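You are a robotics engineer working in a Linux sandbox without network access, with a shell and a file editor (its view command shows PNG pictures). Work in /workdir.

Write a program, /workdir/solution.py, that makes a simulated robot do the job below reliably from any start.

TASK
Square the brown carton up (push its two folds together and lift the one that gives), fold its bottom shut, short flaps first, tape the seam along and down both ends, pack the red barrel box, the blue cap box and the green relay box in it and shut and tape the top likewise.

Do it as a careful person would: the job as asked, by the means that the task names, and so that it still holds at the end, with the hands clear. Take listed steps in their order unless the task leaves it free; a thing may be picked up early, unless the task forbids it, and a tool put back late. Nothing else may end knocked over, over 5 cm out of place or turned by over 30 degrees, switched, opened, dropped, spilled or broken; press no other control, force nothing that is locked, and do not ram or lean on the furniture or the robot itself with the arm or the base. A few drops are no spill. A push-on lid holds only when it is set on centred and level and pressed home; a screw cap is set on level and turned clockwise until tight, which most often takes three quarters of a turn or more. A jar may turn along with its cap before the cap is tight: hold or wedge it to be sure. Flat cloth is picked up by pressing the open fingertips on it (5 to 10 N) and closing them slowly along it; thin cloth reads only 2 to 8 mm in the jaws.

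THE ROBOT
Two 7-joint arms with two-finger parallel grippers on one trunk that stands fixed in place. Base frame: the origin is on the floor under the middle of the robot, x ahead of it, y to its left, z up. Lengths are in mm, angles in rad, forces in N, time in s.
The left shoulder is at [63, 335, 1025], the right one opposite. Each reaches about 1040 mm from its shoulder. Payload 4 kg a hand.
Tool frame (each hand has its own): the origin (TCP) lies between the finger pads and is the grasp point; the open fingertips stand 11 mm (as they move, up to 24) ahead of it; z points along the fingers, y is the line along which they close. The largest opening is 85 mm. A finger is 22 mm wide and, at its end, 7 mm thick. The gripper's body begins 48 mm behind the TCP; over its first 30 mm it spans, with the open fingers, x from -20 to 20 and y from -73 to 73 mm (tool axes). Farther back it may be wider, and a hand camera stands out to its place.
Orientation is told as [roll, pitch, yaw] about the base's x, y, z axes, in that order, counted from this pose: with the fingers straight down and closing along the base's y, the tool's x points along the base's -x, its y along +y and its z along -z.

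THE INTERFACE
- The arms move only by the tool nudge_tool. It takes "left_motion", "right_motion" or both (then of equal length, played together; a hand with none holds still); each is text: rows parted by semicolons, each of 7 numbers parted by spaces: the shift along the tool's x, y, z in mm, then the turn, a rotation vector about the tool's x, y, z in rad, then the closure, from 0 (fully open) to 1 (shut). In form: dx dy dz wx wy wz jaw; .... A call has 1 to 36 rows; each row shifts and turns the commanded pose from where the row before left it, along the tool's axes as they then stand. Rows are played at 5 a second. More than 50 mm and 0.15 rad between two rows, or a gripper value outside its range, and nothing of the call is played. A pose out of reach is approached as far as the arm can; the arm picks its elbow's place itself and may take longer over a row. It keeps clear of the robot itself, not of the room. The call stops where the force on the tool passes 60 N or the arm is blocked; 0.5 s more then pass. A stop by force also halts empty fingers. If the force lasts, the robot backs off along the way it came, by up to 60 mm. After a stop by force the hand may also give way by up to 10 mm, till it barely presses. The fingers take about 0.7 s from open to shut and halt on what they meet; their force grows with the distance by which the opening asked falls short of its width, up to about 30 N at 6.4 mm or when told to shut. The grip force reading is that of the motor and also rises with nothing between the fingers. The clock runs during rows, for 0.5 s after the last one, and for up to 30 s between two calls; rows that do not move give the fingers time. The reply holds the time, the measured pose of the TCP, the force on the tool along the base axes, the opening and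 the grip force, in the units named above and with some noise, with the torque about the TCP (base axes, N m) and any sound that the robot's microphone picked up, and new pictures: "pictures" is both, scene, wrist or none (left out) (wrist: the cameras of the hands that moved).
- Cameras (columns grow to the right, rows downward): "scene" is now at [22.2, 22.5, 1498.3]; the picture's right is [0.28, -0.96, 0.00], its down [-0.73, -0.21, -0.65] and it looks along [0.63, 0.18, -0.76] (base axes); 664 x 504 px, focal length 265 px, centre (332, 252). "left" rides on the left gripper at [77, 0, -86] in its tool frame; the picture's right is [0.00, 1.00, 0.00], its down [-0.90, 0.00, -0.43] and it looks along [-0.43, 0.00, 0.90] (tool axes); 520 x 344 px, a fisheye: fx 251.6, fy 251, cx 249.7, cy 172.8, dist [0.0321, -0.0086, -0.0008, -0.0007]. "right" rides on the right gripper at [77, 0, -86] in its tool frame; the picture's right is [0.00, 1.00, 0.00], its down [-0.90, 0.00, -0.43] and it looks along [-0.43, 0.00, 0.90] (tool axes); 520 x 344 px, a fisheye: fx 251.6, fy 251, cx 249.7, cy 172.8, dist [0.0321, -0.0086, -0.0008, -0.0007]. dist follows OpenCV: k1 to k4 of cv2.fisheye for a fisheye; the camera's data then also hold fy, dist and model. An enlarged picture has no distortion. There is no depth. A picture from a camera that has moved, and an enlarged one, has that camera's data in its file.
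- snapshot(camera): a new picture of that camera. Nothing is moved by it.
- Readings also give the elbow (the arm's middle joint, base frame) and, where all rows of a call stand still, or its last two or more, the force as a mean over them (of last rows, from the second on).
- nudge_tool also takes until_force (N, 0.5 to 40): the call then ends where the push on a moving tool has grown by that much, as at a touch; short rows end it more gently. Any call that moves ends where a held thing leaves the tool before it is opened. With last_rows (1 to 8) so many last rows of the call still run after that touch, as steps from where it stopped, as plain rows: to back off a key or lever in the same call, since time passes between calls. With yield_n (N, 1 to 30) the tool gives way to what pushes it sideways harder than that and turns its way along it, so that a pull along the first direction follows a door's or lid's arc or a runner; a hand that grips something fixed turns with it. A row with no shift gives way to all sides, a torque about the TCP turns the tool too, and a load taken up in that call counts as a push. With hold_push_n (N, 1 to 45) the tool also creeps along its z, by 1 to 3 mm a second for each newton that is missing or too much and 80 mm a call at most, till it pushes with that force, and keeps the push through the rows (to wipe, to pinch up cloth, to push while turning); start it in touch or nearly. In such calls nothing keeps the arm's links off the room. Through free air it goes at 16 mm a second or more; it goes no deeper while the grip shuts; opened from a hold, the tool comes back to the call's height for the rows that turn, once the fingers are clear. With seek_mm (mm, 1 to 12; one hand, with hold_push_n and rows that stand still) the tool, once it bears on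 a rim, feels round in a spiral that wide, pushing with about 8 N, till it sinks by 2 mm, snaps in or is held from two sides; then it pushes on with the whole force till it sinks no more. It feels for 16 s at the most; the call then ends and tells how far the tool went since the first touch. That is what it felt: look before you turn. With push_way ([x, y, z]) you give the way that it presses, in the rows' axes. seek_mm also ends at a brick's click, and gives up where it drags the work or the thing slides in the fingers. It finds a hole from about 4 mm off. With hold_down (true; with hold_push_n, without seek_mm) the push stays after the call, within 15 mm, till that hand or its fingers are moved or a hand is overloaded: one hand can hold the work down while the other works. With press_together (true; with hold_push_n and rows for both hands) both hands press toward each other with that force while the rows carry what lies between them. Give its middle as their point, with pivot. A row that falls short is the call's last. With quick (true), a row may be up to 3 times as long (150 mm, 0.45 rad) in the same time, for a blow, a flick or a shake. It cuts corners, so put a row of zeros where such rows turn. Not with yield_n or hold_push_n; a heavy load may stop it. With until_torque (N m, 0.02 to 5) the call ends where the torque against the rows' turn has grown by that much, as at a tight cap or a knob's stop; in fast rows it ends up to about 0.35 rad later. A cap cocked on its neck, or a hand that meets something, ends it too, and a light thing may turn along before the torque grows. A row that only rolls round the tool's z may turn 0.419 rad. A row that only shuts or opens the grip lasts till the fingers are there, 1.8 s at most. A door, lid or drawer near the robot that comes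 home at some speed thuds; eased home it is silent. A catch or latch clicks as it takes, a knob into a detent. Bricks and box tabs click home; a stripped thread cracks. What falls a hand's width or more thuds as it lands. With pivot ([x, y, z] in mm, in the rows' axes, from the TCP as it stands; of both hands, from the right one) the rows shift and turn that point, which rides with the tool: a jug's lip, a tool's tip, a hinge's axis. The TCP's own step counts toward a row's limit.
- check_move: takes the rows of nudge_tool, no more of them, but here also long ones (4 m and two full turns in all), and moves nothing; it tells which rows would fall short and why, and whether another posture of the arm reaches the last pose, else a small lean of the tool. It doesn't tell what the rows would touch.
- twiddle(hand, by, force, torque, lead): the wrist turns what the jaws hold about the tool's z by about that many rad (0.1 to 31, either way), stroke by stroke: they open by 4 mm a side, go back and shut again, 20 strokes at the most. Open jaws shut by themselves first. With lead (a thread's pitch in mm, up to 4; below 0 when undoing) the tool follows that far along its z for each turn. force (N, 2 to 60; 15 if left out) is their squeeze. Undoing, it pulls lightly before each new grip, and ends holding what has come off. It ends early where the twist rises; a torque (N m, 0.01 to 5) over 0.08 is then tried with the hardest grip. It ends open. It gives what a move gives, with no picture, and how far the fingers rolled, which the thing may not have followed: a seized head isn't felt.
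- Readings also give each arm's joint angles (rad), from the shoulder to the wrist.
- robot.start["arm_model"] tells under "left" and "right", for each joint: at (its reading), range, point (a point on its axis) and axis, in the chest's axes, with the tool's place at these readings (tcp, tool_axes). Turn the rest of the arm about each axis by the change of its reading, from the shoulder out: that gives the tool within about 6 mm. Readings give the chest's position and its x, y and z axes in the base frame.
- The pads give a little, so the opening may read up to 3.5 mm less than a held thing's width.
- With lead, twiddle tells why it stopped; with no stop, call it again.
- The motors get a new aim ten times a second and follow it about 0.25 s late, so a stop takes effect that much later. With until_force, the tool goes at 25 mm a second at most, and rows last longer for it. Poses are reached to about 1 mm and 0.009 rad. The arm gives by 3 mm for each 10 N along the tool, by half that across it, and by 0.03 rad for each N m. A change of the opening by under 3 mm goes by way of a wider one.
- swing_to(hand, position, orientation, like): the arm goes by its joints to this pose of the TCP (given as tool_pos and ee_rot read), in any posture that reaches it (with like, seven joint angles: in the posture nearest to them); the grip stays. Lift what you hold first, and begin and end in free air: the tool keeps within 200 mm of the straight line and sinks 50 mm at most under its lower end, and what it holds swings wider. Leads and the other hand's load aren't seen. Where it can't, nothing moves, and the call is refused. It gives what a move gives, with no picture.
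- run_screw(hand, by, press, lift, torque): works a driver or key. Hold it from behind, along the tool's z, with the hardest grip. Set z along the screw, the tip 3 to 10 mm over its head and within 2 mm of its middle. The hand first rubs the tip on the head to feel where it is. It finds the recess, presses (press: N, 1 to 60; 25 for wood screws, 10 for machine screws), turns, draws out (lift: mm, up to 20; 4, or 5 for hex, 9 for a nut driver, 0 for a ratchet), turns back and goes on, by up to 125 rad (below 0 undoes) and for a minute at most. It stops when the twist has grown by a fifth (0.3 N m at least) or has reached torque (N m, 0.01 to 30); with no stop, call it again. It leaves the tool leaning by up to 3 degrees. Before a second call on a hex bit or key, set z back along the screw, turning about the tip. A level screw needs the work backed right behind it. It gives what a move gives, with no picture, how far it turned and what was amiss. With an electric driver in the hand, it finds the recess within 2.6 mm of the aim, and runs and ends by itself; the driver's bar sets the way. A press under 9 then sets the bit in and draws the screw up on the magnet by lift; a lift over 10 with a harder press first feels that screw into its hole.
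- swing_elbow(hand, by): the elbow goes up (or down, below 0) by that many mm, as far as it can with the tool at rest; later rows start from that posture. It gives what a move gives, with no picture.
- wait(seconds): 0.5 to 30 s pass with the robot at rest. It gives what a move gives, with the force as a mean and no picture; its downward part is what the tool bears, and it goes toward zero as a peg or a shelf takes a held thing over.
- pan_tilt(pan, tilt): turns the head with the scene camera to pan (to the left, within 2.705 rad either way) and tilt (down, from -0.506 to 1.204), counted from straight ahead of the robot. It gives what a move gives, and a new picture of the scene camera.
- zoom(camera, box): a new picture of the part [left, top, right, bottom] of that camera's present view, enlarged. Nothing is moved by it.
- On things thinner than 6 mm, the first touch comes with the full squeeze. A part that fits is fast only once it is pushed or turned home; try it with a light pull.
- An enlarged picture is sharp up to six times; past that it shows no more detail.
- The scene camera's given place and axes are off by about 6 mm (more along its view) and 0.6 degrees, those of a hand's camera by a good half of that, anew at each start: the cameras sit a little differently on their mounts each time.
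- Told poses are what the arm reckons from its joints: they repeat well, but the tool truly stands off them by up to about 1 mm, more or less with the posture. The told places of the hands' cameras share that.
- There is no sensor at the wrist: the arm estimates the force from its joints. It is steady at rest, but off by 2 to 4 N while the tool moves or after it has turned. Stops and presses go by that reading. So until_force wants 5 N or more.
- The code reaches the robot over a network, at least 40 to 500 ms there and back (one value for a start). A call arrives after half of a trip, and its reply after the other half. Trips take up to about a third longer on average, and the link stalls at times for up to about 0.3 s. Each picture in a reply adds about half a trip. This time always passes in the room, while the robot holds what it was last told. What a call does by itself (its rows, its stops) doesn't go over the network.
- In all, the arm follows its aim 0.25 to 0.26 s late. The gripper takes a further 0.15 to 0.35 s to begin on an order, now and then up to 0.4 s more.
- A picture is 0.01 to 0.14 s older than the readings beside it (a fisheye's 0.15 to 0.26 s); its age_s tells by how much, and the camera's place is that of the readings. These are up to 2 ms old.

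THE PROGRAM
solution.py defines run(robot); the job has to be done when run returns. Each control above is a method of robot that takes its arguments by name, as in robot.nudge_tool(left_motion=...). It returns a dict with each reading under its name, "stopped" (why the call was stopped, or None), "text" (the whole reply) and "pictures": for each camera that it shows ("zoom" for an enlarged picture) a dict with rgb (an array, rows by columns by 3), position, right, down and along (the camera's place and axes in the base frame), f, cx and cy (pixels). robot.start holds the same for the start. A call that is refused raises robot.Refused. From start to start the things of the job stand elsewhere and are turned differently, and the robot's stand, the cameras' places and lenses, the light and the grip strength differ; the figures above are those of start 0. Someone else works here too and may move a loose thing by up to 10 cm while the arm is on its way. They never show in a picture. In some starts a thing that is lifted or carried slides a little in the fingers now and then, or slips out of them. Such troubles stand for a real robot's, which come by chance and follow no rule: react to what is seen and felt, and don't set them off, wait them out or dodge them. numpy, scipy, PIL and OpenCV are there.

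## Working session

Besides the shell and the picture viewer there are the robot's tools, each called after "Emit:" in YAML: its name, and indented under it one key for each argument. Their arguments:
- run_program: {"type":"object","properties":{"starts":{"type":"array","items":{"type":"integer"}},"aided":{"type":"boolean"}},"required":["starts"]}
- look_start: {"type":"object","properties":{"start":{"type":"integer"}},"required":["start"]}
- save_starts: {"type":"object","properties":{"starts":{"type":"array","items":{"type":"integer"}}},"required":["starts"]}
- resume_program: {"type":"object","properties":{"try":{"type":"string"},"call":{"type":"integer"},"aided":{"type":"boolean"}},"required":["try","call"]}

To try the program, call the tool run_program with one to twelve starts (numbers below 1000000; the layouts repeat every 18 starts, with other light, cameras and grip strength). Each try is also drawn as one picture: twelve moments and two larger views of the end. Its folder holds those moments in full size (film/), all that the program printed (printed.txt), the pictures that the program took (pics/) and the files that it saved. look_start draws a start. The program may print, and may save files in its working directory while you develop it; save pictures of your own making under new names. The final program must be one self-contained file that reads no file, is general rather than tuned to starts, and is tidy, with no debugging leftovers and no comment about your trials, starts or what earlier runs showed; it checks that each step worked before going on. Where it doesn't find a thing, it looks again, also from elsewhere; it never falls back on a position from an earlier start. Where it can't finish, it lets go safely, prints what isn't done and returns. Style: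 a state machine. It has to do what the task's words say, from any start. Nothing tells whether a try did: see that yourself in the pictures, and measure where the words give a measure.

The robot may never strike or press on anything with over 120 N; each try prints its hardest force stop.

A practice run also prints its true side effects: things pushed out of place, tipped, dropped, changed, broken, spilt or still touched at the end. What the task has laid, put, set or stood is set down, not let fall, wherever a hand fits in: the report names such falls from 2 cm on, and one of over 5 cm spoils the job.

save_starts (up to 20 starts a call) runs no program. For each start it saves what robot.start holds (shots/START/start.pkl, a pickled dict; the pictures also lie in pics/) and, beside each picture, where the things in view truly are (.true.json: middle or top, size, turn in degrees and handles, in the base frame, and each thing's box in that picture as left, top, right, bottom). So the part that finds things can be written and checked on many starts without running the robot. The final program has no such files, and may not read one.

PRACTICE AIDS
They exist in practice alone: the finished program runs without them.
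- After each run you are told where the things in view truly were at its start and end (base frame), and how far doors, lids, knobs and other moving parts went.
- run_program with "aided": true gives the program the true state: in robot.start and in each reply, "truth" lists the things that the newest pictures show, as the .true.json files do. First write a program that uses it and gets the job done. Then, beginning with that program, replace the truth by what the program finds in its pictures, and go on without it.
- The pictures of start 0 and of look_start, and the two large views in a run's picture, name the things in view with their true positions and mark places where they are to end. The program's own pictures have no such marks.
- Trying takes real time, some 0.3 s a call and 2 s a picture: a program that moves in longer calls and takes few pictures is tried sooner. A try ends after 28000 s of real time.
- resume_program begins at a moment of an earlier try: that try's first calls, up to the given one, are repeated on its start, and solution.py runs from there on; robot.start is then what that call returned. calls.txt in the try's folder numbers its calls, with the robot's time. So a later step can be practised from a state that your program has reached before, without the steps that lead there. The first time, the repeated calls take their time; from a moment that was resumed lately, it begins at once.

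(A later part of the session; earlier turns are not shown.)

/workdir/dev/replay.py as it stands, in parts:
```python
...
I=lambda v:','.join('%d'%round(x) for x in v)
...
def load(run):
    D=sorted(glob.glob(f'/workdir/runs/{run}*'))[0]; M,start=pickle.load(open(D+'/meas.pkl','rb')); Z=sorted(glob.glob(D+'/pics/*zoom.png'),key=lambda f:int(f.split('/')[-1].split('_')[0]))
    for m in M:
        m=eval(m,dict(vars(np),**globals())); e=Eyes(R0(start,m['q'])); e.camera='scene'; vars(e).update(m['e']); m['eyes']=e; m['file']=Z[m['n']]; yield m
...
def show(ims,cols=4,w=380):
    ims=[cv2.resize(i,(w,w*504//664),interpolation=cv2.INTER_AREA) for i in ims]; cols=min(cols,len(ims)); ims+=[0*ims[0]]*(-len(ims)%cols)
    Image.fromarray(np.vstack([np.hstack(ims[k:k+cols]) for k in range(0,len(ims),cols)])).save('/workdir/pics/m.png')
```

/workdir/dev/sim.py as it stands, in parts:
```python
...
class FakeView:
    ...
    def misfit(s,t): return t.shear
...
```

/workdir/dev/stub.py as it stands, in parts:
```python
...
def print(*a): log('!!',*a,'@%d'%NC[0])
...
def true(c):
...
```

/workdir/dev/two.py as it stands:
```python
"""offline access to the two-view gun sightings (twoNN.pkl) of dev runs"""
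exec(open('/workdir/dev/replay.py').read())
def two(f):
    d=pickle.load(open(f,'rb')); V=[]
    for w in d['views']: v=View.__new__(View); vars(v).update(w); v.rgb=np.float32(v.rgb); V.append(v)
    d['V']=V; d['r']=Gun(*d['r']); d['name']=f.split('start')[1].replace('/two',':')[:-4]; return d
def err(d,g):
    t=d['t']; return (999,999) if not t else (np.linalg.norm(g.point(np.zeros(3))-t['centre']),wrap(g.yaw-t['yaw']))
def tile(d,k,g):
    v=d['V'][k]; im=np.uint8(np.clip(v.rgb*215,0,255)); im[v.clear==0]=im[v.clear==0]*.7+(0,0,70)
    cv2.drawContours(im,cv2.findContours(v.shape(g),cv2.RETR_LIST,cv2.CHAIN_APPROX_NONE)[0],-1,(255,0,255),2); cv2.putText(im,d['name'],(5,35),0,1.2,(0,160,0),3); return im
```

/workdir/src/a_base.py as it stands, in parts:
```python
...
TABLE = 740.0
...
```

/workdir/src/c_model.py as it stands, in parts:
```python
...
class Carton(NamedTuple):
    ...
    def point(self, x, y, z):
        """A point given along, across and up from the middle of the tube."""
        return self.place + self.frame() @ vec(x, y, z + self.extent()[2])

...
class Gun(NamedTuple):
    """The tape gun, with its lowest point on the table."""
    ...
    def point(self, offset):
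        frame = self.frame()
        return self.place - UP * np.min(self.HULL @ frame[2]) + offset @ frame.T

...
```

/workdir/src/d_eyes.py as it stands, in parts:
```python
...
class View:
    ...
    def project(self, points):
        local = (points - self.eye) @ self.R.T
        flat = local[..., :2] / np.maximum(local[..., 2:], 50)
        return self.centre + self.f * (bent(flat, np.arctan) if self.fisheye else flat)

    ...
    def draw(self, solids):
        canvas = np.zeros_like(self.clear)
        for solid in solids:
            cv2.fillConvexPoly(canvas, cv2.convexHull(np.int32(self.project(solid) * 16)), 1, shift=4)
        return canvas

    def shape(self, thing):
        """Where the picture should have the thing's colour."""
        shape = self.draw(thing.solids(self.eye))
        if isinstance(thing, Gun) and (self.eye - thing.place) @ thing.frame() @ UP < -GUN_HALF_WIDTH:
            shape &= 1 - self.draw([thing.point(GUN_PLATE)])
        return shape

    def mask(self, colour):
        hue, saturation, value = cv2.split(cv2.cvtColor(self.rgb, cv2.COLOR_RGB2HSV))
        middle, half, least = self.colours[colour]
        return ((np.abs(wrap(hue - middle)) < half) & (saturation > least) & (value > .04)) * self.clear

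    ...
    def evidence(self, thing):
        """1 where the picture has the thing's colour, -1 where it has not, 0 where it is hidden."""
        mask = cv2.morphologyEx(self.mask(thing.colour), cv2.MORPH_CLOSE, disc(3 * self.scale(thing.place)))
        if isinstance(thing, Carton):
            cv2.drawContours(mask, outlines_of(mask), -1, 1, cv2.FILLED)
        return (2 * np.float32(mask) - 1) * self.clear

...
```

```bash
cd /workdir && sed -n 1,260p src/e_job.py
```

```text
def squeeze_pose(hand, centre, frame, half, roll, slant=48):
    """Both fingertips on the wall that lies half from the centre, on the hand's side."""
    inward, back = -SIDE[hand] * LEFT, turn(LEFT, roll) @ UP
    R = frame @ axes(inward * cosd(slant) - back * sind(slant), -back)
    return tips_at(centre - frame @ inward * half, R, .18, edge=-1)


def on_flap(carton, kind, hand, angle, gap=0):
    """Shut fingertips on the outside of the upper flap on the hand's side."""
    if kind == 'short':
        hinge, lean, radius = vec(HALF_LENGTH, 0, SHORT_HINGE), .06, 48
    else:
        hinge = vec(0, HALF_WIDTH, LONG_HINGE)
        lean, radius = np.interp(angle, (0, 60), (.2, .58)), np.interp(angle, (45, 90), (57, 45))
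    inward = -unit(hinge * (1, 1, 0))
    R = axes(inward * lean - UP, -inward)
    along, normal = UP * cosd(angle) + inward * sind(angle), UP * sind(angle) - inward * cosd(angle)
    tip = hinge + radius * along + (SKIN + 11 * abs(normal @ R[:, 0]) + gap) * normal
    mirror = turn(UP, 0 if hand == 'left' else 180)
    return tips_at(carton.point(*mirror @ tip), carton.frame() @ mirror @ R, SHUT)


def gun_pose(roller, frame):
    """The hand that holds the gun so turned, with its roller at this place."""
    return Pose(roller + frame @ (GUN_GRIP - GUN_ROLLER), frame @ GUN_HAND, SHUT)


def gun_raising(gun, end):
    """The hand's way from the lying gun to the fraction end of upright.

    Held level, the gun would turn in the fingers, so its roller rests on the table at first.
    """
    first, last = gun.point(GUN_ROLLER), vec(np.clip(540, gun.place[0] - 70, gun.place[0]), -265, 0)
    path = []
    for t in np.arange(0, end + .01, .05):
        frame = blend(gun.frame(), turn(UP, -15) @ GUN_UPRIGHT, t)
        roller, level = first + (last - first) * t, min(frame[2, 2], 1)
        roller[2] = TABLE - 1 + 27 * level + ROLLER_RADIUS * np.sqrt(1 - level ** 2)
        path.append(gun_pose(roller + UP * (150 * max(0, t - LIFT_OFF) + 3 * (t == 0)), frame))
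    return path


class Job:
    """The state machine: each state does one step, checks it and returns the next state."""

    MOST_VISITS = 10  # to a state, between two finished steps
    MOST_SETBACKS = 5  # in a row

    def __init__(self, robot):
        self.rig = Rig(robot)
        self.eyes = Eyes(self.rig)
        self.to_do = ['square the carton', 'fold the bottom shut', 'tape the bottom',
                      *(f'pack the {colour} box' for colour in BOXES), 'fold the top shut', 'tape the top']
        self.visits = collections.Counter()
        self.interrupted = None  # the state that met the last trouble
        self.carton = self.before_tumble = self.gun = self.gun_home = None
        self.turning_spot = self.taping_spot = self.packing_spot = None
        self.loose, self.packed = [], []
        self.harder = 0  # how much deeper the roller is to press on the far end
        self.hub = None  # how the gun looked in the hand when it was taken

    def run(self, state):
        setbacks = 0
        while state and setbacks < self.MOST_SETBACKS and self.visits[state] < self.MOST_VISITS:
            working = state != self.recover
            self.visits[state] += working
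            try:
                state = state()
                setbacks *= not working
            except Trouble as trouble:
                print(f'{state.__name__}: {trouble}')
                if working:
                    self.interrupted = state
                state, setbacks = self.recover, setbacks + 1
        if state:
            self.give_up()

    def done(self, step):
        if step in self.to_do:
            self.to_do.remove(step)
            self.visits.clear()
            self.eyes.lenience = 0

    def upper_side(self):
        return 'top' if self.packed else 'bottom'

    def recover(self):
        """Free the hands after a trouble, and choose the state to go on from."""
        self.back_off()
        if self.rig.held['right']:
            return self.lay_gun_down
        if self.rig.held['left']:
            return self.pack_box
        return {self.square: self.check_stance, self.turn_over: self.check_stance,
                self.tape: self.fetch_gun, self.lay_gun_down: self.fetch_gun, self.free_gun: self.fetch_gun,
                self.tip_gun: self.fetch_gun, self.flip_gun: self.fetch_gun,
                self.drag_box: self.take_box, self.pack_box: self.take_box,
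                self.look_inside: self.take_box}.get(self.interrupted, self.interrupted)

    def give_up(self):
        """Put down what the hands hold, take them clear, and tell what is not done."""
        steps = [self.back_off, self.rig.held['right'] and self.lay_gun_down,
                 self.rig.held['left'] and self.put_box_back, self.set_down, self.park]
        for step in filter(None, steps):
            try:
                step()
            except Trouble as trouble:
                print(f'{step.__name__}: {trouble}')
        if self.gun and distance(self.gun, self.gun_home) > 30:
            self.to_do.append('put the tape gun back')
        print('Not done:', ', '.join(self.to_do))

    # Moves that several states share.

    def back_off(self):
        """Open the empty hands a little, and draw them away from what they may bear on."""
        rig = self.rig
        low = {h: rig.measured(h, min(rig.aim[h].jaw, .5)) for h in HANDS
               if not rig.held[h] and rig.aim[h].p[2] < TABLE + 260}
        paths = {h: [pose, rig.within_reach(h, pose.moved(-30 * pose.R[:, 2]))] for h, pose in low.items()}
        for hand in paths:
            rig.raise_elbow(hand)
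        with contextlib.suppress(OutOfReach):
            rig.move(paths, step=6)

    def park(self):
        """Take the hands up and out of the camera's view."""
        rig = self.rig
        for hand in HANDS:
            aim = rig.aim[hand]
            home = Pose(vec(430, 350 * SIDE[hand], TABLE + 350), axes(-UP, AHEAD), SHUT if rig.held[hand] else .5)
            if aim.p[2] < TABLE + 220:
                with contextlib.suppress(OutOfReach):
                    rig.go(hand, rig.within_reach(hand, aim.moved(UP * (TABLE + 240 - aim.p[2]))))
            if np.linalg.norm(aim.p - home.p) > 10:
                rig.swing(hand, home)

    def look(self, *free):
        """Find the carton anew, with the hands out of the way."""
        self.park()
        self.carton = self.eyes.find(self.carton, free=free)
        return self.carton

    def hover(self, pose_of):
        """Bring both hands over the carton, and see that it is still there."""
        for hand in HANDS:
            self.rig.swing(hand, pose_of(hand).moved(60 * UP))
        self.rig.both(lambda h: [self.rig.within_reach(h, pose_of(h))])
        self.eyes.confirm(self.carton)

    def steer(self, pose, *goals):
        """Pinch a flap with each hand, and lead the carton over the table through the goals."""
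        rig, first = self.rig, self.carton
        self.hover(lambda h: pose(h, first, 45, .25))
        rig.both(lambda h: [pose(h, first, 0, .25)], guard=15)
        rig.both(lambda h: [pose(h, first, 0, SHUT)])
        if not all(1.5 < rig.width(hand) < 9 for hand in HANDS):
            raise Trouble('a hand has missed its flap')
        for last in goals:
            rig.both(lambda h: [pose(h, first.toward(last, t), 2, SHUT) for t in np.linspace(0, 1, 13)], step=15)
            first = self.carton = last
            if last is not goals[-1]:
                rig.wait(CREASE_TIME)
        rig.both(lambda h: [pose(h, first, 0, SHUT), pose(h, first, 0, .5)])
        rig.both(lambda h: [rig.within_reach(h, pose(h, first, height, .5)) for height in (45, 90)])

    def slide(self, last):
        """Take the folded carton between the hands, and slide it over the table."""
        rig, first = self.rig, self.carton
        middle, (_, half, height) = first.toward(last, .3), first.extent()

        def pose(hand, carton, gap, lift=0):
            roll = np.clip((510 - middle.place[0]) / 5.5 + SIDE[hand] * middle.yaw, -50, 50)
            return squeeze_pose(hand, carton.place + (height + lift) * UP, carton.frame(), half + gap, roll, 60)

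        self.hover(lambda h: pose(h, first, 40, 170 - height))
        rig.both(lambda h: [rig.within_reach(h, pose(h, first, gap)) for gap in (25, 12)])
        self.squeeze(lambda h: pose(h, first, -7))
        self.carton = last
        rig.both(lambda h: [pose(h, first.toward(last, t), -7, 3) for t in np.linspace(0, 1, 16)], step=15)
        rig.both(lambda h: [pose(h, last, -7, -2), pose(h, last, 25)], step=5)
        rig.both(lambda h: [pose(h, last, 45, 230 - height)])

    def squeeze(self, pose_of):
        self.rig.both(lambda h: [pose_of(h)], step=5)
        if self.rig.lag('left')[1] - self.rig.lag('right')[1] < 5:
            raise Trouble('the carton is not between the hands')

    def tumble(self, last, roll, angle):
        """Squeeze the carton between the hands, roll them on by an angle, and set it down."""
        rig, first = self.rig, self.carton
        half = first.extent()[1]

        def pose(hand, t, lift, gap):
            frame = turn(UP, first.heading() * (1 - t) + wrap(last.yaw, 90) * t)
            height = first.extent() @ np.abs(turn(LEFT, angle * t) @ UP)
            centre = first.place + (last.place - first.place) * t + UP * (height + lift)
            return squeeze_pose(hand, centre, frame, half + gap, roll + angle * t)

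        self.squeeze(lambda h: pose(h, 0, 0, -6))
        self.before_tumble, self.carton = first, last
        rig.both(lambda h: [pose(h, t, 12, -6) for t in np.linspace(0, 1, 16)], step=15)
        rig.both(lambda h: [pose(h, 1, -2, -6)], step=3)
        rig.both(lambda h: [pose(h, 1, 0, 25)], step=5)
        over, frame = last.place + 230 * UP, turn(UP, wrap(last.yaw, 90))
        rig.both(lambda h: [squeeze_pose(h, over, frame, half + 50, roll + angle / 2, 60)])

    def pick(self, hand, thing, grasp, widths):
        """Take hold of a thing that lies in full view, unless it is moved while the hand comes near."""
        self.reach_for(hand, grasp)
        self.eyes.confirm(thing)
        self.grip(hand, thing, grasp, widths)

    def reach_for(self, hand, grasp):
        self.rig.swing(hand, grasp.moved(200 * UP), swivel=30 * (hand == 'right'))
        self.rig.go(hand, self.rig.within_reach(hand, grasp.moved(55 * UP)), guard=15)

    def grip(self, hand, thing, grasp, widths):
        """Close a hand on a thing that lies on the table, and check that it is between the fingers."""
        rig = self.rig
        rig.go(hand, grasp, guard=15)
        rig.go(hand, grasp.gripping(SHUT))
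        if not widths[0] < rig.width(hand) < widths[1]:
            rig.go(hand, grasp)
            raise Trouble(f'the {thing.name} is not well between the fingers')
        rig.held[hand] = rig.width(hand)

    def put(self, hand, *path, jaw):
        """Slide what a hand holds along a path close over the table, and let it go."""
        try:
            self.rig.go(hand, *(pose.gripping(SHUT) for pose in path), step=12)
        finally:
            self.rig.let_go(hand, jaw)

    def set_down(self):
        """Lower what the hands hold until it touches, and let it go."""
        for hand in filter(self.rig.held.get, HANDS):
            aim = self.rig.aim[hand]
            with contextlib.suppress(OutOfReach):
                self.rig.go(hand, aim.moved(UP * (TABLE + 25 - aim.p[2])), touch=8)
            self.rig.let_go(hand, .2)

    # Squaring the carton.

    def survey(self):
        """Find the things, calibrate the camera and choose where to work."""
        rig, eyes = self.rig, self.eyes
        self.park()
        flat = self.carton = eyes.search(Carton('lying', TABLE * UP, 90, shear=88))
        sightings = []
        for across, height in ((-50, 60), (55, 60), (-45, 260)):
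            for hand in HANDS:
                behind = flat.place + flat.frame() @ vec(120 * SIDE[hand] - 75, across, 0)
                ray = eyes.picture['position'] - behind
                rig.swing(hand, tips_at(behind + ray * height / ray[2], axes(-UP, -ray), SHUT))
            sightings += filter(None, map(eyes.sight_tips, HANDS))
        eyes.calibrate(sightings)
        self.before_tumble = self.look()
```

```bash
cd /workdir && sed -n 260,300p src/e_job.py; echo ......; sed -n 425,620p src/e_job.py
```

```text
        self.before_tumble = self.look()
        self.gun = self.gun_home = eyes.search(Gun(TABLE * UP, 0))
        eyes.note_drawings()
        self.loose = [eyes.search(Box(colour, TABLE * UP, 0)) for colour in BOXES]
        front, right = eyes.table_edge() + 125, self.gun.place[1]
        self.turning_spot = vec(max(front, 508), right + 378, TABLE)
        self.taping_spot = vec(front, max(right + 285, -85), TABLE)
        self.packing_spot = vec(max(front, 450), max(right + 285, -115), TABLE)
        return self.lay_out

    def lay_out(self):
        """Press the lying carton flat, and slide it to where both hands have room at its folds."""
        rig, flat = self.rig, self.look('shear')
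        goal = Carton('lying', self.turning_spot, 90, shear=88)
        if distance(flat, goal) < 10 and abs(flat.yaw - goal.yaw) < 3:
            return self.square

        def pose(hand, t, shear=90):
            carton, (hinge, radius) = flat.toward(goal, t), (FOLD, 35) if hand == 'left' else (-75, SHORT_WALL)
            tip = vec(hinge - radius * sind(shear), 0, radius * cosd(shear) + 4 - SIDE[hand])
            return tips_at(carton.place + carton.frame() @ tip, carton.frame() @ axes(-UP, SIDE[hand] * AHEAD), .35)

        self.hover(lambda h: pose(h, 0, flat.shear).moved(46 * UP))
        rig.both(lambda h: [pose(h, 0, shear) for shear in np.linspace(flat.shear, 90, 3)], step=6)
        rig.both(lambda h: [pose(h, t) for t in np.linspace(0, 1, 6)], step=12)
        self.carton = goal
        return self.lay_out

    def square(self):
        """Push the folds together, lift the one that gives, and stand the tube bottom up."""
        rig, flat = self.rig, self.look('shear')
        place, frame = flat.place, turn(UP, flat.heading())
        opened, roll = 90 - flat.shear if flat.shear < 80 else 2, (510 - place[0]) / 9 - 45
        if np.linalg.norm(place - self.turning_spot) > 25:
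            return self.lay_out

        def at_fold(hand, angle, push=0):
            if hand == 'right':
                tip = vec(-12, push - FOLD - SHORT_WALL * cosd(angle) - 2 * SKIN * sind(angle),
                          SHORT_WALL * sind(angle) - 4.2 - np.clip(angle - 40, min(opened - 2, 12), 22))
                return tips_at(place + frame @ tip, frame @ turn(AHEAD, -4) @ axes(-UP, -LEFT), .35, edge=-1)
......
            rig.go('left', pose('left', 0, 20).moved(65 * UP), hold.moved(180 * UP), hold.moved(70 * UP))
            rig.go('left', hold, touch=20)
            rig.go('right', *(pose('right', a) for a in np.linspace(0, 60, 9)), step=4, guard=40)
            rig.go('left', hold.moved(180 * UP), pose('left', 0, 20).moved(65 * UP), step=15)
            rig.go('right', *(pose('right', a, (60 - a) / 4) for a in np.linspace(60, 90, 5)), step=12)
        rig.go('left', pose('left', 0, 20))
        hands = HANDS[:1] if self.packed else HANDS
        rig.move({h: [pose(h, a, -a / 18) for a in np.linspace(0, 90, 12)] for h in hands}, step=5, guard=28)
        self.release_flaps('long', 90)
        if self.carton.long < 35:
            raise Trouble('the long flaps are not folded')
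        self.done(f'fold the {self.upper_side()} shut')
        return self.take_gun

    # Taping.

    def gun_is_home(self):
        """Find the gun, and tell whether it is in its place."""
        self.gun = self.eyes.find_gun(self.gun)
        return distance(self.gun, self.gun_home) < 30 and abs(wrap(self.gun.yaw - self.gun_home.yaw)) < 12

    def fetch_gun(self):
        """See that the gun lies in its place, and slide it back if it has been moved or dropped."""
        carton = self.look('shear', 'long')
        if self.gun_is_home():
            return {0: self.inspect_tape, 180: self.flip_gun}.get(self.gun.roll, self.tip_gun)
        gun, goal, neck = self.gun, self.gun_home, self.gun.point(GUN_NECK)
        if (gun.roll, gun.pitch) in GUN_RESTS and 0 < np.linalg.norm(carton.beyond(neck)) < 80:
            return self.free_gun
        hand = nearer_hand(neck)
        if hand == 'left':  # it brings the gun to the middle of the table, where the right hand takes over
            way = goal.place - gun.place
            goal = gun._replace(place=gun.place - way * (neck[1] + 20) / way[1])
        angle = np.clip(wrap(goal.yaw - gun.yaw), -100, 100)
        facing = AHEAD if abs(wrap(gun.yaw + angle / 2)) < 80 else -AHEAD
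        grip = GUN_NECK - 30 * sind(max(gun.pitch, 0)) * AHEAD
        turning = [gun.on_each_side()[0]._replace(place=goal.place, yaw=gun.yaw + a) for a in np.linspace(0, angle, 7)]

        def pose(held, lift=2):
            (x, y, z), R = held.point(grip), turn(UP, held.yaw) @ axes(-UP, facing)
            return self.rig.leaning(hand, Pose(vec(x, y, max(z, TABLE + 34) + lift), R, .4))

        self.reach_for(hand, pose(gun, 0))
        self.grip(hand, gun, pose(gun, 0), GUN_WIDTHS + vec(0, 24 * abs(sind(gun.roll))))
        self.put(hand, *map(pose, (gun, gun._replace(place=goal.place), *turning)), jaw=.4)
        self.gun = turning[-1]
        return self.fetch_gun

    def push_gun(self, beside, shift):
        first, last = (self.rig.leaning('right', pose) for pose in (beside, beside.moved(shift)))
        self.rig.swing('right', first.moved(-170 * first.R[:, 2]))
        self.rig.go('right', first, guard=15)
        self.rig.go('right', last, guard=15)

    def free_gun(self):
        """Draw the handle of a gun that lies beside the carton away from it, to make room for the hand."""
        neck = self.gun.point(GUN_NECK)
        gap = self.carton.beyond(neck)
        away = unit(gap)
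        self.push_gun(tips_at(neck - 25 * away, axes(-UP - .36 * away, away), SHUT, edge=1), 125 * away - gap)
        return self.fetch_gun

    def tip_gun(self):
        """Ease a gun that stands on its edge over, so that it lies hub up."""
        hub = self.gun.frame() @ UP
        self.push_gun(tips_at(self.gun.point(GUN_ROLL) + 55 * hub + 35 * UP, axes(-UP, AHEAD), SHUT), -90 * hub)
        self.gun = self.gun._replace(place=self.gun.place - 75 * hub, roll=0)
        return self.fetch_gun

    def flip_gun(self):
        """Lift an upside-down gun by the end of its handle, turn it round and lay it hub up.

        The handle swivels between the fingers.
        """
        gun, length = self.gun, (GUN_ROLLER - GUN_HEEL)[0]

        def pose(foot, yaw, pitch):
            lean = np.interp(pitch, (0, 55, 125, 180), (0, -42, 42, 0))
            R = turn(UP, yaw) @ turn(LEFT, lean) @ axes(-UP, AHEAD)
            height = (GUN_HALF_WIDTH * abs(cosd(pitch)) + (length + ROLLER_RADIUS) * sind(pitch)
                      + np.interp(pitch, (45, 70, 110, 135), (0, 45, 45, 0)))
            heel = foot + turn(UP, yaw) @ vec(-length * cosd(pitch), 0, height)
            return Pose(heel - np.interp(pitch, (0, 180), (9, 21)) * R[:, 2], R, .4)

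        first, yaw = vec(*gun.point(GUN_HEEL + length * AHEAD)[:2], TABLE), wrap(gun.yaw)
        foot = vec(660, gun.place[1] + 25, TABLE)
        self.pick('right', gun, pose(first, yaw, -2.3), GUN_WIDTHS)
        self.put('right', pose(first, yaw, 2), *(pose(foot, yaw, a) for a in np.linspace(2, 90, 12)),
                 *(pose(foot, a, 90) for a in np.linspace(yaw, -155, 3)),
                 *(pose(foot, -155, a) for a in np.linspace(90, 180, 10)), jaw=.4)
        return self.fetch_gun

    def take_gun(self):
        """Grip the gun's handle, and raise it with its roller down."""
        self.look('shear', 'long')
        if not self.stands_to_tape():
            self.slide(self.taping_pose())
            return self.take_gun
        if not self.gun_is_home() or self.gun.roll:
            return self.fetch_gun
        path = gun_raising(self.gun, 1)
        self.pick('right', self.gun, path[0].gripping(.4), GUN_WIDTHS)
        self.hub = self.eyes.hub()
        self.rig.go('right', *path, step=12)
        return self.tape

    def check_gun(self):
        if np.sum(self.eyes.hub() != self.hub) > .25 * np.sum(self.hub):
            raise Trouble('the tape gun has slid in the fingers')

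    def tape(self):
        """Roll tape up the far end, along the seam and down the near end, and cut it there."""
        rig, carton, frame = self.rig, self.carton, self.carton.frame()
        wall = HALF_LENGTH + SKIN + ROLLER_RADIUS

        def at(x, z, lean, y=0):
            return gun_pose(carton.top(x, y, z), frame @ turn(LEFT, lean) @ GUN_UPRIGHT)

        def roll(*points, step=5):
            rig.go('right', *(at(*point) for point in points), step=step, guard=38)

        # The left hand holds the flaps down and the carton still, first ahead of the gun, then behind it.
        both_flaps = tips_at(carton.top(-85, 0, -10), frame @ axes(vec(.35, 0, -1), AHEAD), .3, edge=-1)
        far_half = tips_at(carton.top(75, 20, -10), axes(vec(-.12, -.5, -.85), frame @ AHEAD), SHUT)
        self.check_gun()
        self.eyes.confirm(carton)
        rig.swing('left', both_flaps.moved(140 * UP))
        rig.go('left', both_flaps.moved(70 * UP))
        rig.go('left', both_flaps, step=8)
        for point in ((50, 50, 0, -170), (wall, 45, 10), (wall + 12, 10, 20), (wall + 4, -37, 40)):
            rig.go('right', at(*point), step=15)
            self.check_gun()
        roll((wall - 9 - self.harder, -40, 42), (wall - 13 - self.harder, 2, 45), step=4)
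        roll((wall + 2, 0, 40), (wall + 2, 12, 15), (118, 18, 0), (103, 18, -8))
        self.check_gun()
        roll((103, 6, -8), (10, 6, -8), (10, 11, -8))
        rig.go('left', both_flaps.moved(40 * UP), both_flaps.moved(frame @ vec(0, 90, 50)),
               far_half.moved(frame @ vec(-100, 70, 50)), step=15)
        roll((10, 6, -8), (-60, 6, -8))
        rig.go('left', far_half.moved(frame @ vec(0, 40, 45)), far_half.moved(20 * UP), far_half, step=12)
        roll((-104, 6, -8), (-106, 17, -8))
        self.check_gun()
        roll((-120, 15, -50), (-wall - 4, 5, -72), (-wall - 4, -6, -72))
        roll((9 - wall, -13, -72), (13 - wall, -41, -72), step=4)
        rig.heard.clear()
        for lean in (-50, -45, -41, -37, -33):
            rig.go('right', at(6 - wall, -38, lean))
            if 'snap' in rig.heard and 'rip' not in rig.heard:
                break
            rig.heard.clear()
        rig.go('right', at(-wall - 15, -38, lean), step=15)
        rig.go('left', far_half.moved(60 * UP), step=15)
        self.carton = carton._replace(long=90)
        return self.lay_gun_down

    def lay_gun_down(self):
        """Take the gun off the carton and lay it in its place, feeling for the table in case it has slid."""
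        rig, carton = self.rig, self.carton
        frame = rig.aim['right'].R @ GUN_HAND.T
        roller = rig.aim['right'].p + frame @ (GUN_ROLLER - GUN_GRIP - 20 * AHEAD)
        beside = carton.frame() @ LEFT * min(0, (carton.place - roller) @ carton.frame() @ LEFT - 150)
        if beside.any():
            clear = gun_pose(roller, blend(frame, GUN_UPRIGHT, .5))
            rig.go('right', clear, clear.moved(beside + 30 * UP), step=15)
        path = gun_raising(self.gun_home, LIFT_OFF)[::-1]
        rig.go('right', path[0].moved(120 * UP), step=15)
        rig.go('right', path[0], touch=8)
        slid = (rig.aim['right'].p - path[0].p)[2] / sind(90 * LIFT_OFF)
        self.gun = self.gun_home
        self.put('right', *(pose.moved(-slid * pose.R @ GUN_HAND.T @ AHEAD) for pose in path), jaw=.4)
        return self.fetch_gun

    def inspect_tape(self):
        """See that tape covers the seam and runs down both ends; else tape again."""
        carton, end = self.carton, HALF_LENGTH + SKIN
        view, across = self.eyes.view_of([carton]), carton.frame() @ LEFT
        faintest = min(view.contrast(*carton.seam()),
                       view.contrast(carton.top(-end, 0, -15), carton.top(-end, 0, -48), across))
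        if faintest > TAPE_CONTRAST:
            behind = Pose(carton.top(end, 0, 45), carton.frame() @ axes(vec(0, .4, -1), AHEAD), .5)
            self.rig.swing('right', behind.moved(50 * UP))
            self.rig.go('right', self.rig.within_reach('right', behind))
            view = self.eyes.from_hand('right')
            faintest = view.contrast(carton.top(end, 0, -15), carton.top(end, 0, -48), across)
            self.park()
            self.harder = min(self.harder + 4 * (faintest <= TAPE_CONTRAST), 8)
        if faintest <= TAPE_CONTRAST or carton.long < 70:
            print(f'inspect_tape: the {self.upper_side()} is not wholly taped')
            return self.take_gun
        self.carton = carton._replace(short=90, long=90)
        self.done(f'tape the {self.upper_side()}')
        return None if self.packed else self.turn_over

    # Packing.

    def turn_over(self):
```

```bash
cd /workdir && cat src/c_model.py | sed -n 70,147p; cat dev/x_drop2.py; cat dev/drops.py; cat dev/replay.py
```

```text
            parts = [corners((-ahead, LONG_HINGE + FLAP - 2), (-left, left), (0, 2 * down))]
        else:
            along, across = (HALF_LENGTH + SKIN) * AHEAD, (HALF_WIDTH + SKIN) * self.across()
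            middle = self.extent()[2]
            parts = [corners((-1, 1), (-1, 1), (0, middle + LONG_HINGE)) @ (along, across, UP)]
            for out, edge, hinge, angle in ((along, across, SHORT_HINGE, self.short),
                                            (across, along, LONG_HINGE, self.long)):
                for wall in (out, -out):
                    flap = UP * cosd(angle) - unit(wall) * sind(angle)
                    parts.append(corners((-.98, .98), (0, FLAP), (1,))
                                 @ (edge, flap, wall + UP * (middle + hinge)))
        return [self.place + part @ self.frame().T for part in parts]


class Box(NamedTuple):
    """One of the boxes to be packed."""
    colour: str
    place: np.ndarray  # the middle of the side that it rests on
    yaw: float
    roll: float = 0  # about its length, from lying label up

    @property
    def name(self):
        return f'{self.colour} box'

    def on_each_side(self):
        return [self._replace(roll=(self.roll + roll) % 360) for roll in range(0, 360, 90)]

    def grasp(self):
        return Pose(self.place + BOX_GRIP * UP, turn(UP, 38 + wrap(self.yaw - 38, 180)) @ BOX_HAND, .2)

    def size(self):
        """Its length, width and height as it lies."""
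        return np.abs(turn(AHEAD, self.roll) @ BOXES[self.colour])

    def beyond(self, point):
        return beyond(self, self.size() / 2, point)

    def solids(self, eye):
        """Its coloured faces that are in view: the sides and a band of the label."""
        R = turn(UP, self.yaw) @ turn(AHEAD, self.roll)
        centre, both = self.place + UP * self.size()[2] / 2, (-.5, .5)
        faces = [(UP, corners(both, (.08, .5), (.5,))), (-UP, corners(both, both, (-.5,)))]
        for side in both:
            faces += [(side * AHEAD, corners((side,), both, both)), (side * LEFT, corners(both, (side,), both))]
        faces = [(R @ normal, centre + face * BOXES[self.colour] @ R.T) for normal, face in faces]
        return [face for normal, face in faces if normal @ (eye - face[0]) > 0]


class Gun(NamedTuple):
    """The tape gun, with its lowest point on the table."""
    place: np.ndarray
    yaw: float
    roll: float = 0  # about its length, from lying hub up
    pitch: float = 0  # how far its handle is raised

    colour, name = 'orange and red', 'tape gun'
    # The roll, the strip of tape and the handle.
    PARTS = (GUN_ROLL + [(ROLL_RADIUS * cosd(a), ROLL_RADIUS * sind(a), z)
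                         for a in range(0, 360, 15) for z in (-27, 20)],
             np.array([(x, y, z) for x, y in ((65, 29), (145, -40), (141, -63)) for z in (-27, 20)]),
             corners((-152, -30), (-26, -8), (-17, 13)))
    HULL = np.vstack([*PARTS, GUN_PLATE])

    def on_each_side(self):
        """The ways in which it can rest by itself, the nearest first."""
        rests = sorted(GUN_RESTS, key=lambda rest: abs(wrap(rest[0] - self.roll)))
        return [Gun(self.place, self.yaw, *rest) for rest in rests]

    def frame(self):
        return Rotation.from_euler('ZYX', (self.yaw, self.pitch, self.roll), degrees=True).as_matrix()

    def point(self, offset):
        frame = self.frame()
        return self.place - UP * np.min(self.HULL @ frame[2]) + offset @ frame.T

    def solids(self, eye):
        return [self.point(part) for part in self.PARTS]

# practice only: let the gun go at random points of its way, to exercise the recovery
import random
_c2=Rig.call; PLAN=[]; CNT={'state':None,'n':0,'side':None}
def call2(s,control,**kw):
    job=LAST.get('job'); st=LAST.get('state')
    if job and CNT['side']!=job.upper_side():
        CNT['side']=job.upper_side(); PLAN[:]=[random.choice([('tape',0),('tape',0),('tape',1),('tape',1),('tape',2),('tape',2),('tape',3)]) for _ in range(4)]+[('lay_gun_down',1)]
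    key=(st,len(SAVED))
    if CNT['state']!=key: CNT.update(state=key,n=0)
    if control=='nudge_tool' and 'right_motion' in kw and s.held['right'] and PLAN and st==PLAN[0][0]:
        CNT['n']+=1
        if CNT['n']>PLAN[0][1]:
            rows=kw['right_motion'].split(';'); k=random.randint(1+(len(rows)*2//3)*(st=='take_gun'),len(rows))
            _c2(s,'nudge_tool',right_motion=';'.join(rows[:k])); log('  DROP',*PLAN.pop(0),'%d/%d'%(k,len(rows)),I(s.measured('right').p))
            o=_c2(s,'nudge_tool',right_motion=';'.join(['0 0 0 0 0 0 .55']*7+['0 0 0 0 0 0 1']*5)); job.visits.clear()
            return dict(o,stopped='stopped in row %d: left the tool'%k)
    return _c2(s,control,**kw)
Rig.call=call2
_gh=Job.gun_is_home
def gh(job):
    r=_gh(job); g=job.gun
    if not r or g.roll: log('  G',I([*g.place[:2],*g[1:]]))
    return r
Job.gun_is_home=gh
Job.turn_over=lambda job: None
import sys,glob
for d in sorted(glob.glob('/workdir/runs/%s*'%sys.argv[1])):
    print(d.split('/')[-1],end=''); on=False; n=0; last=''
    for l in open(d+'/log.txt'):
        w=l.split()
        if w[0]=='DROP': on=True; n=0; print('\n ',' '.join(w[1:4]),end=': ')
        elif on and w[:2]==['==','inspect_tape']: on=False; print('OK',end='')
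        elif on and n<16 and len(w)>1:
            s={'G':'G'+w[-1],'THUD':'THUD'*(n>0),'==':w[1][:4] if w[1] in('free_gun','tip_gun','flip_gun') else '','!!':'' if ('slipped' in l or 'held thin' in l) and n==0 else '['+' '.join(w[2:]).replace('the tape gun ','').replace('stopped in ','')[:16]+']'}.get(w[0],'')
            if s and s!=last: print(s,end=' '); n+=1; last=s
    print()
import sys,json,glob,pickle,numpy as np
from PIL import Image
for f in ('a_base','b_rig','c_model','d_eyes'): exec(open(f'/workdir/src/{f}.py').read())
I=lambda v:','.join('%d'%round(x) for x in v)
def pic(f):
    d=json.load(open(f[:-3]+'json')); d['rgb']=np.array(Image.open(f).convert('RGB')); return d
class R0:
    def __init__(s,start,q): s.arms={h:Arm(h,start) for h in HANDS}; s.joints=q.get; s.reply={'pictures':{}}
def load(run):
    D=sorted(glob.glob(f'/workdir/runs/{run}*'))[0]; M,start=pickle.load(open(D+'/meas.pkl','rb')); Z=sorted(glob.glob(D+'/pics/*zoom.png'),key=lambda f:int(f.split('/')[-1].split('_')[0]))
    for m in M:
        m=eval(m,dict(vars(np),**globals())); e=Eyes(R0(start,m['q'])); e.camera='scene'; vars(e).update(m['e']); m['eyes']=e; m['file']=Z[m['n']]; yield m
def view(m): e=m['eyes']; return e.screened(View(pic(m['file']),(e.white,False) if hasattr(e,'white') and not isinstance(e.white,dict) else (e.white[e.camera],'2016' in m['file'] and e.camera=='scene') if hasattr(e,'white') else e.light[e.camera],e.offset*(e.camera=='scene')),m['g'][0].colour)
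def overlay(m,v,thing):
    im=pic(m['file'])['rgb']; k=v.mask(thing.colour)>0; im[k]=im[k]*.7+(0,70,0); im[v.clear==0]=im[v.clear==0]*.6+(0,0,90)
    cv2.drawContours(im,cv2.findContours(v.draw(thing.solids(v.eye)),cv2.RETR_LIST,cv2.CHAIN_APPROX_NONE)[0],-1,(255,0,255),2); return im
def show(ims,cols=4,w=380):
    ims=[cv2.resize(i,(w,w*504//664),interpolation=cv2.INTER_AREA) for i in ims]; cols=min(cols,len(ims)); ims+=[0*ims[0]]*(-len(ims)%cols)
    Image.fromarray(np.vstack([np.hstack(ims[k:k+cols]) for k in range(0,len(ims),cols)])).save('/workdir/pics/m.png')
```

```bash
cd /workdir && grep -n "two" -A14 dev/stub.py | head -60; cat > /tmp/t1.py <<'EOF'
exec(open('/workdir/dev/two.py').read())
F=sorted(glob.glob('/workdir/runs/102*/two*.pkl'))
d=two(F[0]); print(d.keys(), d['t'], [v.rgb.shape for v in d['V']], [v.f for v in d['V']], TABLE)
print(sum(two(f)['t'] is not None for f in F), len(F))
EOF
python3 /tmp/t1.py; ls shots | head -30; python3 - <<'EOF'
import json,glob
for f in sorted(glob.glob('/workdir/shots/*/pics/*scene.true.json'))[:18]:
    d=json.load(open(f)); 
    T=d if isinstance(d,list) else d.get('things',d)
    if f.endswith('shots/0/pics/000_scene.true.json'): print(json.dumps(d)[:1500])
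EOF
```

```text
56:        if who=='fit_near': TWO.append(dict(views=[dict(vars(w),rgb=np.float16(w.rgb)) for w in (v,*other_views)],spot=sys._getframe(1).f_locals['spot'],r=tuple(r),t=t)); pickle.dump(TWO[-1],open('two%02d.pkl'%len(TWO),'wb'))
57-        return r
58-    if who=='fit_near': return r
59-    s=LAST['job'].eyes; t=true(r); m=v.misfit(r,who!='confirm')
60-    with np.printoptions(precision=4,threshold=10**9): MEAS.append(repr(dict(n=LAST['z']-1,state=LAST['state'],who=who,g=g,free=free,t=t,r=r,m=m,q={h:s.rig.joints(h) for h in HANDS},e={k:v for k,v in vars(s).items() if k not in('rig','picture')})))
61-    pickle.dump((MEAS,{k:s.rig.robot.start[k] for k in('arm_model','chest position')}),open('meas.pkl','wb'))
62-    e=[] if t is None else [*(r.place-t.place)[:2],r.yaw-t.yaw]
63-    if m<.25 or who!='measure' or max(np.abs(e+[0]))<15: log('  SEE' if m>.17 or max(np.abs(e+[0]))>5.5 else '  see',who[0]+s.camera[0].upper().replace('S',''),getattr(r,'stance',r.colour)[:6],I([*r.place[:2],*r[r._fields.index('yaw'):]]),'m%.2f'%m,'e'+I(e))
64-    return r
65-View.fit=fit
66-_cal=Eyes.calibrate
67-def cal(s,S): _cal(s,S); log('  cal' if len(S)==6 else '  CAL',len(S),s.offset)
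68-Eyes.calibrate=cal
69-_con=View.contrast
70-def con(v,*a): c=_con(v,*a); log('  C%.2f'%c); return c
dict_keys(['views', 'spot', 'r', 't', 'V', 'name']) None [(520, 520, 3)] [121.2] 740.0
162 236
0
1
10
100
11
12
13
14
15
16
17
2
20
21
22
23
24
26
27
28
29
3
30
3001
3002
3003
3004
3005
3006
3007
{"time_s": 0.0, "things": [{"name": "brown carton", "centre": [595.0, 85.0, 742.0], "size": [220.0, 96.0, 4.0], "yaw": -90.0, "tilt": 0, "foot_top_z": [740.0, 743.0]}, {"name": "red barrel box", "centre": [557.0, 268.0, 755.0], "size": [128.0, 45.0, 30.0], "yaw": 126.0, "tilt": 0, "foot_top_z": [740.0, 770.0], "box": [290, 251, 328, 275]}, {"name": "brown carton inside", "top": [553.0, 85.0, 818.0], "size": [208.0, 138.0], "yaw": -90.0}, {"name": "blue cap box", "centre": [609.0, 408.0, 758.0], "size": [86.0, 45.0, 36.0], "yaw": -42.0, "tilt": 0, "foot_top_z": [740.0, 776.0], "box": [265, 233, 292, 255]}, {"name": "green relay box", "centre": [746.0, 320.0, 756.0], "size": [76.0, 46.0, 33.0], "yaw": -67.0, "tilt": 0, "foot_top_z": [740.0, 773.0], "box": [303, 217, 323, 232]}, {"name": "brown carton back bottom flap", "centre": [509.0, -65.0, 751.0], "handles": [[479.0, -101.0, 751.0]], "moves": "turns", "axis": [0.0, -1.0, 0.0], "pivot": [547.0, -65.0, 751.0], "now": 0.0, "shut_open": [90.0, 0.0], "box": [367, 281, 436, 317]}, {"name": "brown carton front bottom flap", "centre": [509.0, 85.0, 742.0], "handles": [[479.0, 121.0, 742.0]], "moves": "turns", "axis": [0.0, 1.0, 0.0], "pivot": [547.0, 85.0, 742.0], "now": 0.0, "shut_open": [90.0, 0.0], "box": [322, 282, 386, 306]}, {"name": "brown carton left bottom flap", "centre": [513.0, 120.0, 748.0], "handles": [[483.0, 96.0, 749.0]], "moves": "turns", "axis": [0.0, -1.0, 0.03], "pivot": [551.0, 120.0, 748.0], "now": 0.0, "shut
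```

```bash
cd /workdir && cat > /tmp/t2.py <<'EOF'
exec(open('/workdir/dev/two.py').read())
F=sorted(glob.glob('/workdir/runs/102*/two*.pkl'))
rows=[]
for f in F:
    d=two(f); g=d['r']; e=err(d,g)
    hv=d['V'][0]
    hand=hv.draw([g.point(Gun.PARTS[2])]); red=(hv.mask('red')*hand).sum()/max(1,(hand*hv.clear).sum())
    rows.append((d['name'],I(d['spot'][:2]),I([*g.place[:2],*g[1:]]),e[0],e[1],hv.misfit(g),d['V'][1].misfit(g) if len(d['V'])>1 else -1,red))
import collections
good=[r for r in rows if r[3]<15 and abs(r[4])<10]; bad=[r for r in rows if r not in good]
print(len(good),len(bad))
print('good red pct',np.percentile([r[7] for r in good],[0,5,10,25,50]).round(2))
for r in sorted(good,key=lambda r:-r[5])[:14]: print('G %s spot %s fit %s e %.0f %.0f mh %.2f ms %.2f red %.2f'%r)
for r in sorted(bad,key=lambda r:r[5])[:45]: print('B %s spot %s fit %s e %.0f %.0f mh %.2f ms %.2f red %.2f'%r)
EOF
python3 /tmp/t2.py
```

```text
33 203
good red pct [0.63 0.75 0.76 0.78 0.83]
G 7207:10 spot 449,-305 fit 437,-294,-34,4,0 e 3 0 mh 0.51 ms 0.12 red 0.76
G 7215:15 spot 564,-548 fit 549,-532,-39,6,-1 e 5 1 mh 0.45 ms 0.13 red 0.75
G 7218:07 spot 622,-429 fit 620,-430,685,1,0 e 2 1 mh 0.42 ms 0.09 red 0.77
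G 7214:20 spot 563,-231 fit 522,-448,25,-4,1 e 5 -0 mh 0.37 ms 0.17 red 0.77
G 7214:08 spot 472,-542 fit 462,-532,-39,1,0 e 2 1 mh 0.36 ms 0.11 red 0.81
G 7214:06 spot 472,-543 fit 461,-531,-39,5,-1 e 4 1 mh 0.35 ms 0.13 red 0.81
G 7218:23 spot 593,-549 fit 612,-436,324,3,0 e 2 0 mh 0.34 ms 0.08 red 0.84
G 7207:17 spot 844,-199 fit 620,-169,-132,55,-4 e 14 -7 mh 0.34 ms 0.52 red 0.90
G 7214:50 spot 504,-494 fit 468,-529,-35,1,0 e 3 1 mh 0.34 ms 0.12 red 0.78
G 7214:35 spot 527,-446 fit 524,-449,25,0,0 e 1 0 mh 0.33 ms 0.13 red 0.81
G 7204:30 spot 628,-515 fit 584,-456,351,179,-3 e 6 -1 mh 0.33 ms 0.10 red 0.63
G 7214:30 spot 528,-446 fit 523,-450,25,0,0 e 2 0 mh 0.32 ms 0.14 red 0.84
G 7214:25 spot 528,-445 fit 523,-449,25,0,0 e 2 0 mh 0.32 ms 0.15 red 0.84
G 7218:11 spot 593,-549 fit 618,-429,685,4,-1 e 3 1 mh 0.31 ms 0.11 red 0.88
B 7218:13 spot 514,-107 fit 776,85,599,1,-3 e 999 999 mh 0.10 ms 0.18 red 0.82
B 7211:36 spot 396,352 fit 681,-186,373,284,54 e 75 172 mh 0.11 ms 1.00 red 0.00
B 7207:01 spot 457,-262 fit 652,48,-134,267,37 e 999 999 mh 0.11 ms 0.19 red 0.95
B 7218:03 spot 546,-281 fit 733,-153,198,270,-21 e 999 999 mh 0.12 ms 0.13 red 0.85
B 7204:17 spot 420,214 fit 806,-122,263,184,-1 e 999 999 mh 0.13 ms 0.73 red 0.00
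B 7215:25 spot 794,-138 fit 813,-137,169,274,52 e 999 999 mh 0.13 ms 0.25 red 0.97
B 7215:22 spot 439,27 fit 801,-131,167,267,66 e 999 999 mh 0.13 ms 0.51 red 0.00
B 7211:08 spot 748,25 fit 772,-2,179,265,32 e 999 999 mh 0.13 ms 0.30 red 0.99
B 7204:19 spot 420,215 fit 807,-126,256,183,-1 e 999 999 mh 0.14 ms 0.73 red 0.00
B 7204:13 spot 626,-451 fit 755,-158,265,176,0 e 999 999 mh 0.14 ms 0.17 red 0.00
B 7211:42 spot 395,353 fit 680,-185,371,275,53 e 69 169 mh 0.15 ms 1.00 red 0.00
B 7204:15 spot 445,24 fit 704,-78,223,6,-2 e 999 999 mh 0.15 ms 0.32 red 0.98
B 7211:40 spot 395,353 fit 655,-190,399,213,-9 e 29 -162 mh 0.15 ms 1.00 red 0.00
B 7215:08 spot 482,-173 fit 677,-69,44,270,49 e 999 999 mh 0.16 ms 0.17 red 0.93
B 7214:34 spot 595,30 fit 935,56,7,4,27 e 655 -18 mh 0.16 ms 0.88 red 0.00
B 7211:09 spot 694,-9 fit 1090,123,181,272,-17 e 761 -143 mh 0.17 ms 1.00 red 0.00
B 7214:12 spot 610,41 fit 1012,-483,42,271,55 e 555 82 mh 0.17 ms 1.00 red 0.00
B 7215:35 spot 549,-252 fit 900,-332,-332,294,51 e 418 43 mh 0.17 ms 0.32 red 0.00
B 7204:21 spot 420,215 fit 794,-103,253,236,-14 e 999 999 mh 0.17 ms 0.96 red 0.00
B 7211:38 spot 395,353 fit 629,-173,362,208,10 e 59 161 mh 0.18 ms 1.00 red 0.00
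B 7214:29 spot 596,30 fit 972,37,165,280,-22 e 662 140 mh 0.18 ms 0.92 red 0.00
B 7215:36 spot 549,-252 fit 931,-331,-188,298,39 e 447 -173 mh 0.19 ms 0.25 red 0.00
B 7211:23 spot 937,2 fit 1133,249,392,85,7 e 999 999 mh 0.19 ms 1.00 red 0.00
B 7215:14 spot 489,250 fit 891,-224,-128,266,42 e 463 -88 mh 0.19 ms 1.00 red 0.00
B 7204:07 spot 420,215 fit 800,-2,254,182,-1 e 999 999 mh 0.20 ms 0.35 red 0.01
B 2016:03 spot 556,214 fit 921,-113,-27,168,17 e 999 999 mh 0.21 ms -1.00 red 0.17
B 7210:13 spot 507,174 fit 868,-130,113,-4,4 e 999 999 mh 0.21 ms 0.65 red 0.22
B 7214:07 spot 444,178 fit 465,-483,-42,270,-4 e 58 -2 mh 0.23 ms 1.00 red 0.71
B 7207:02 spot 604,-3 fit 992,-303,157,288,-37 e 571 -169 mh 0.23 ms 1.00 red 0.00
B 7218:04 spot 733,-184 fit 1059,354,234,278,-6 e 899 -90 mh 0.23 ms 1.00 red 0.00
B 7211:01 spot 542,121 fit 770,131,-133,7,-2 e 999 999 mh 0.23 ms 0.19 red 0.89
B 7218:19 spot 600,244 fit 902,-9,638,131,18 e 300 123 mh 0.23 ms 0.73 red 0.00
B 7218:31 spot 600,244 fit 896,-6,271,69,19 e 999 999 mh 0.23 ms 0.59 red 0.00
B 7214:05 spot 443,177 fit 464,-489,-40,270,-7 e 52 0 mh 0.24 ms 1.00 red 0.71
B 7207:09 spot 312,207 fit 464,-279,100,-8,23 e 59 134 mh 0.24 ms 1.00 red 0.00
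B 7215:33 spot 489,250 fit 593,-246,-84,276,60 e 113 -69 mh 0.24 ms 1.00 red 0.00
B 7218:16 spot 592,-548 fit 965,-85,580,87,58 e 999 999 mh 0.24 ms 1.00 red 0.00
B 7218:17 spot 693,-148 fit 710,-85,600,2,0 e 999 999 mh 0.25 ms 0.37 red 0.89
B 7214:13 spot 472,-542 fit 592,146,3,182,4 e 79 160 mh 0.25 ms 1.00 red 0.12
B 7210:12 spot 504,171 fit 872,-127,119,-9,3 e 999 999 mh 0.25 ms 0.56 red 0.19
B 7211:14 spot 583,-442 fit 785,-18,199,257,25 e 999 999 mh 0.25 ms 1.00 red 0.96
B 7218:06 spot 593,-550 fit 964,-107,545,299,31 e 476 -139 mh 0.26 ms 1.00 red 0.00
B 7215:34 spot 549,-252 fit 862,-323,-190,291,81 e 388 -175 mh 0.26 ms 0.41 red 0.00
B 7204:26 spot 420,215 fit 491,-267,338,296,-1 e 216 -14 mh 0.26 ms 1.00 red 0.00
B 7214:24 spot 595,31 fit 948,49,52,291,41 e 657 27 mh 0.27 ms 0.94 red 0.00
```

```bash
cd /workdir && cat > /tmp/t3.py <<'EOF'
exec(open('/workdir/dev/two.py').read())
ims=[]
for n in sys.argv[1:]:
    s,k=n.split(':'); d=two(glob.glob(f'/workdir/runs/102*start{s}/two{k}.pkl')[0]); g=d['r']; v=d['V'][0]
    c=np.int32(v.project(g.point(np.zeros(3)))); 
    im=np.uint8(np.clip(v.rgb*215,0,255)); im2=im.copy(); k=v.evidence(g)>0; im2[k]=im2[k]*.5+(0,120,0); im2[v.clear==0]=im2[v.clear==0]*.7+(0,0,70)
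    cv2.drawContours(im2,cv2.findContours(v.shape(g),cv2.RETR_LIST,cv2.CHAIN_APPROX_NONE)[0],-1,(255,0,255),1)
    for i in (im,im2): ims.append(cv2.getRectSubPix(i,(200,152),(float(c[0]),float(c[1]))))
show(ims,4,330)
EOF
python3 /tmp/t3.py 7207:10 7215:15 7218:07 7204:30 7215:25 7215:22
```

```text
(no output)
```

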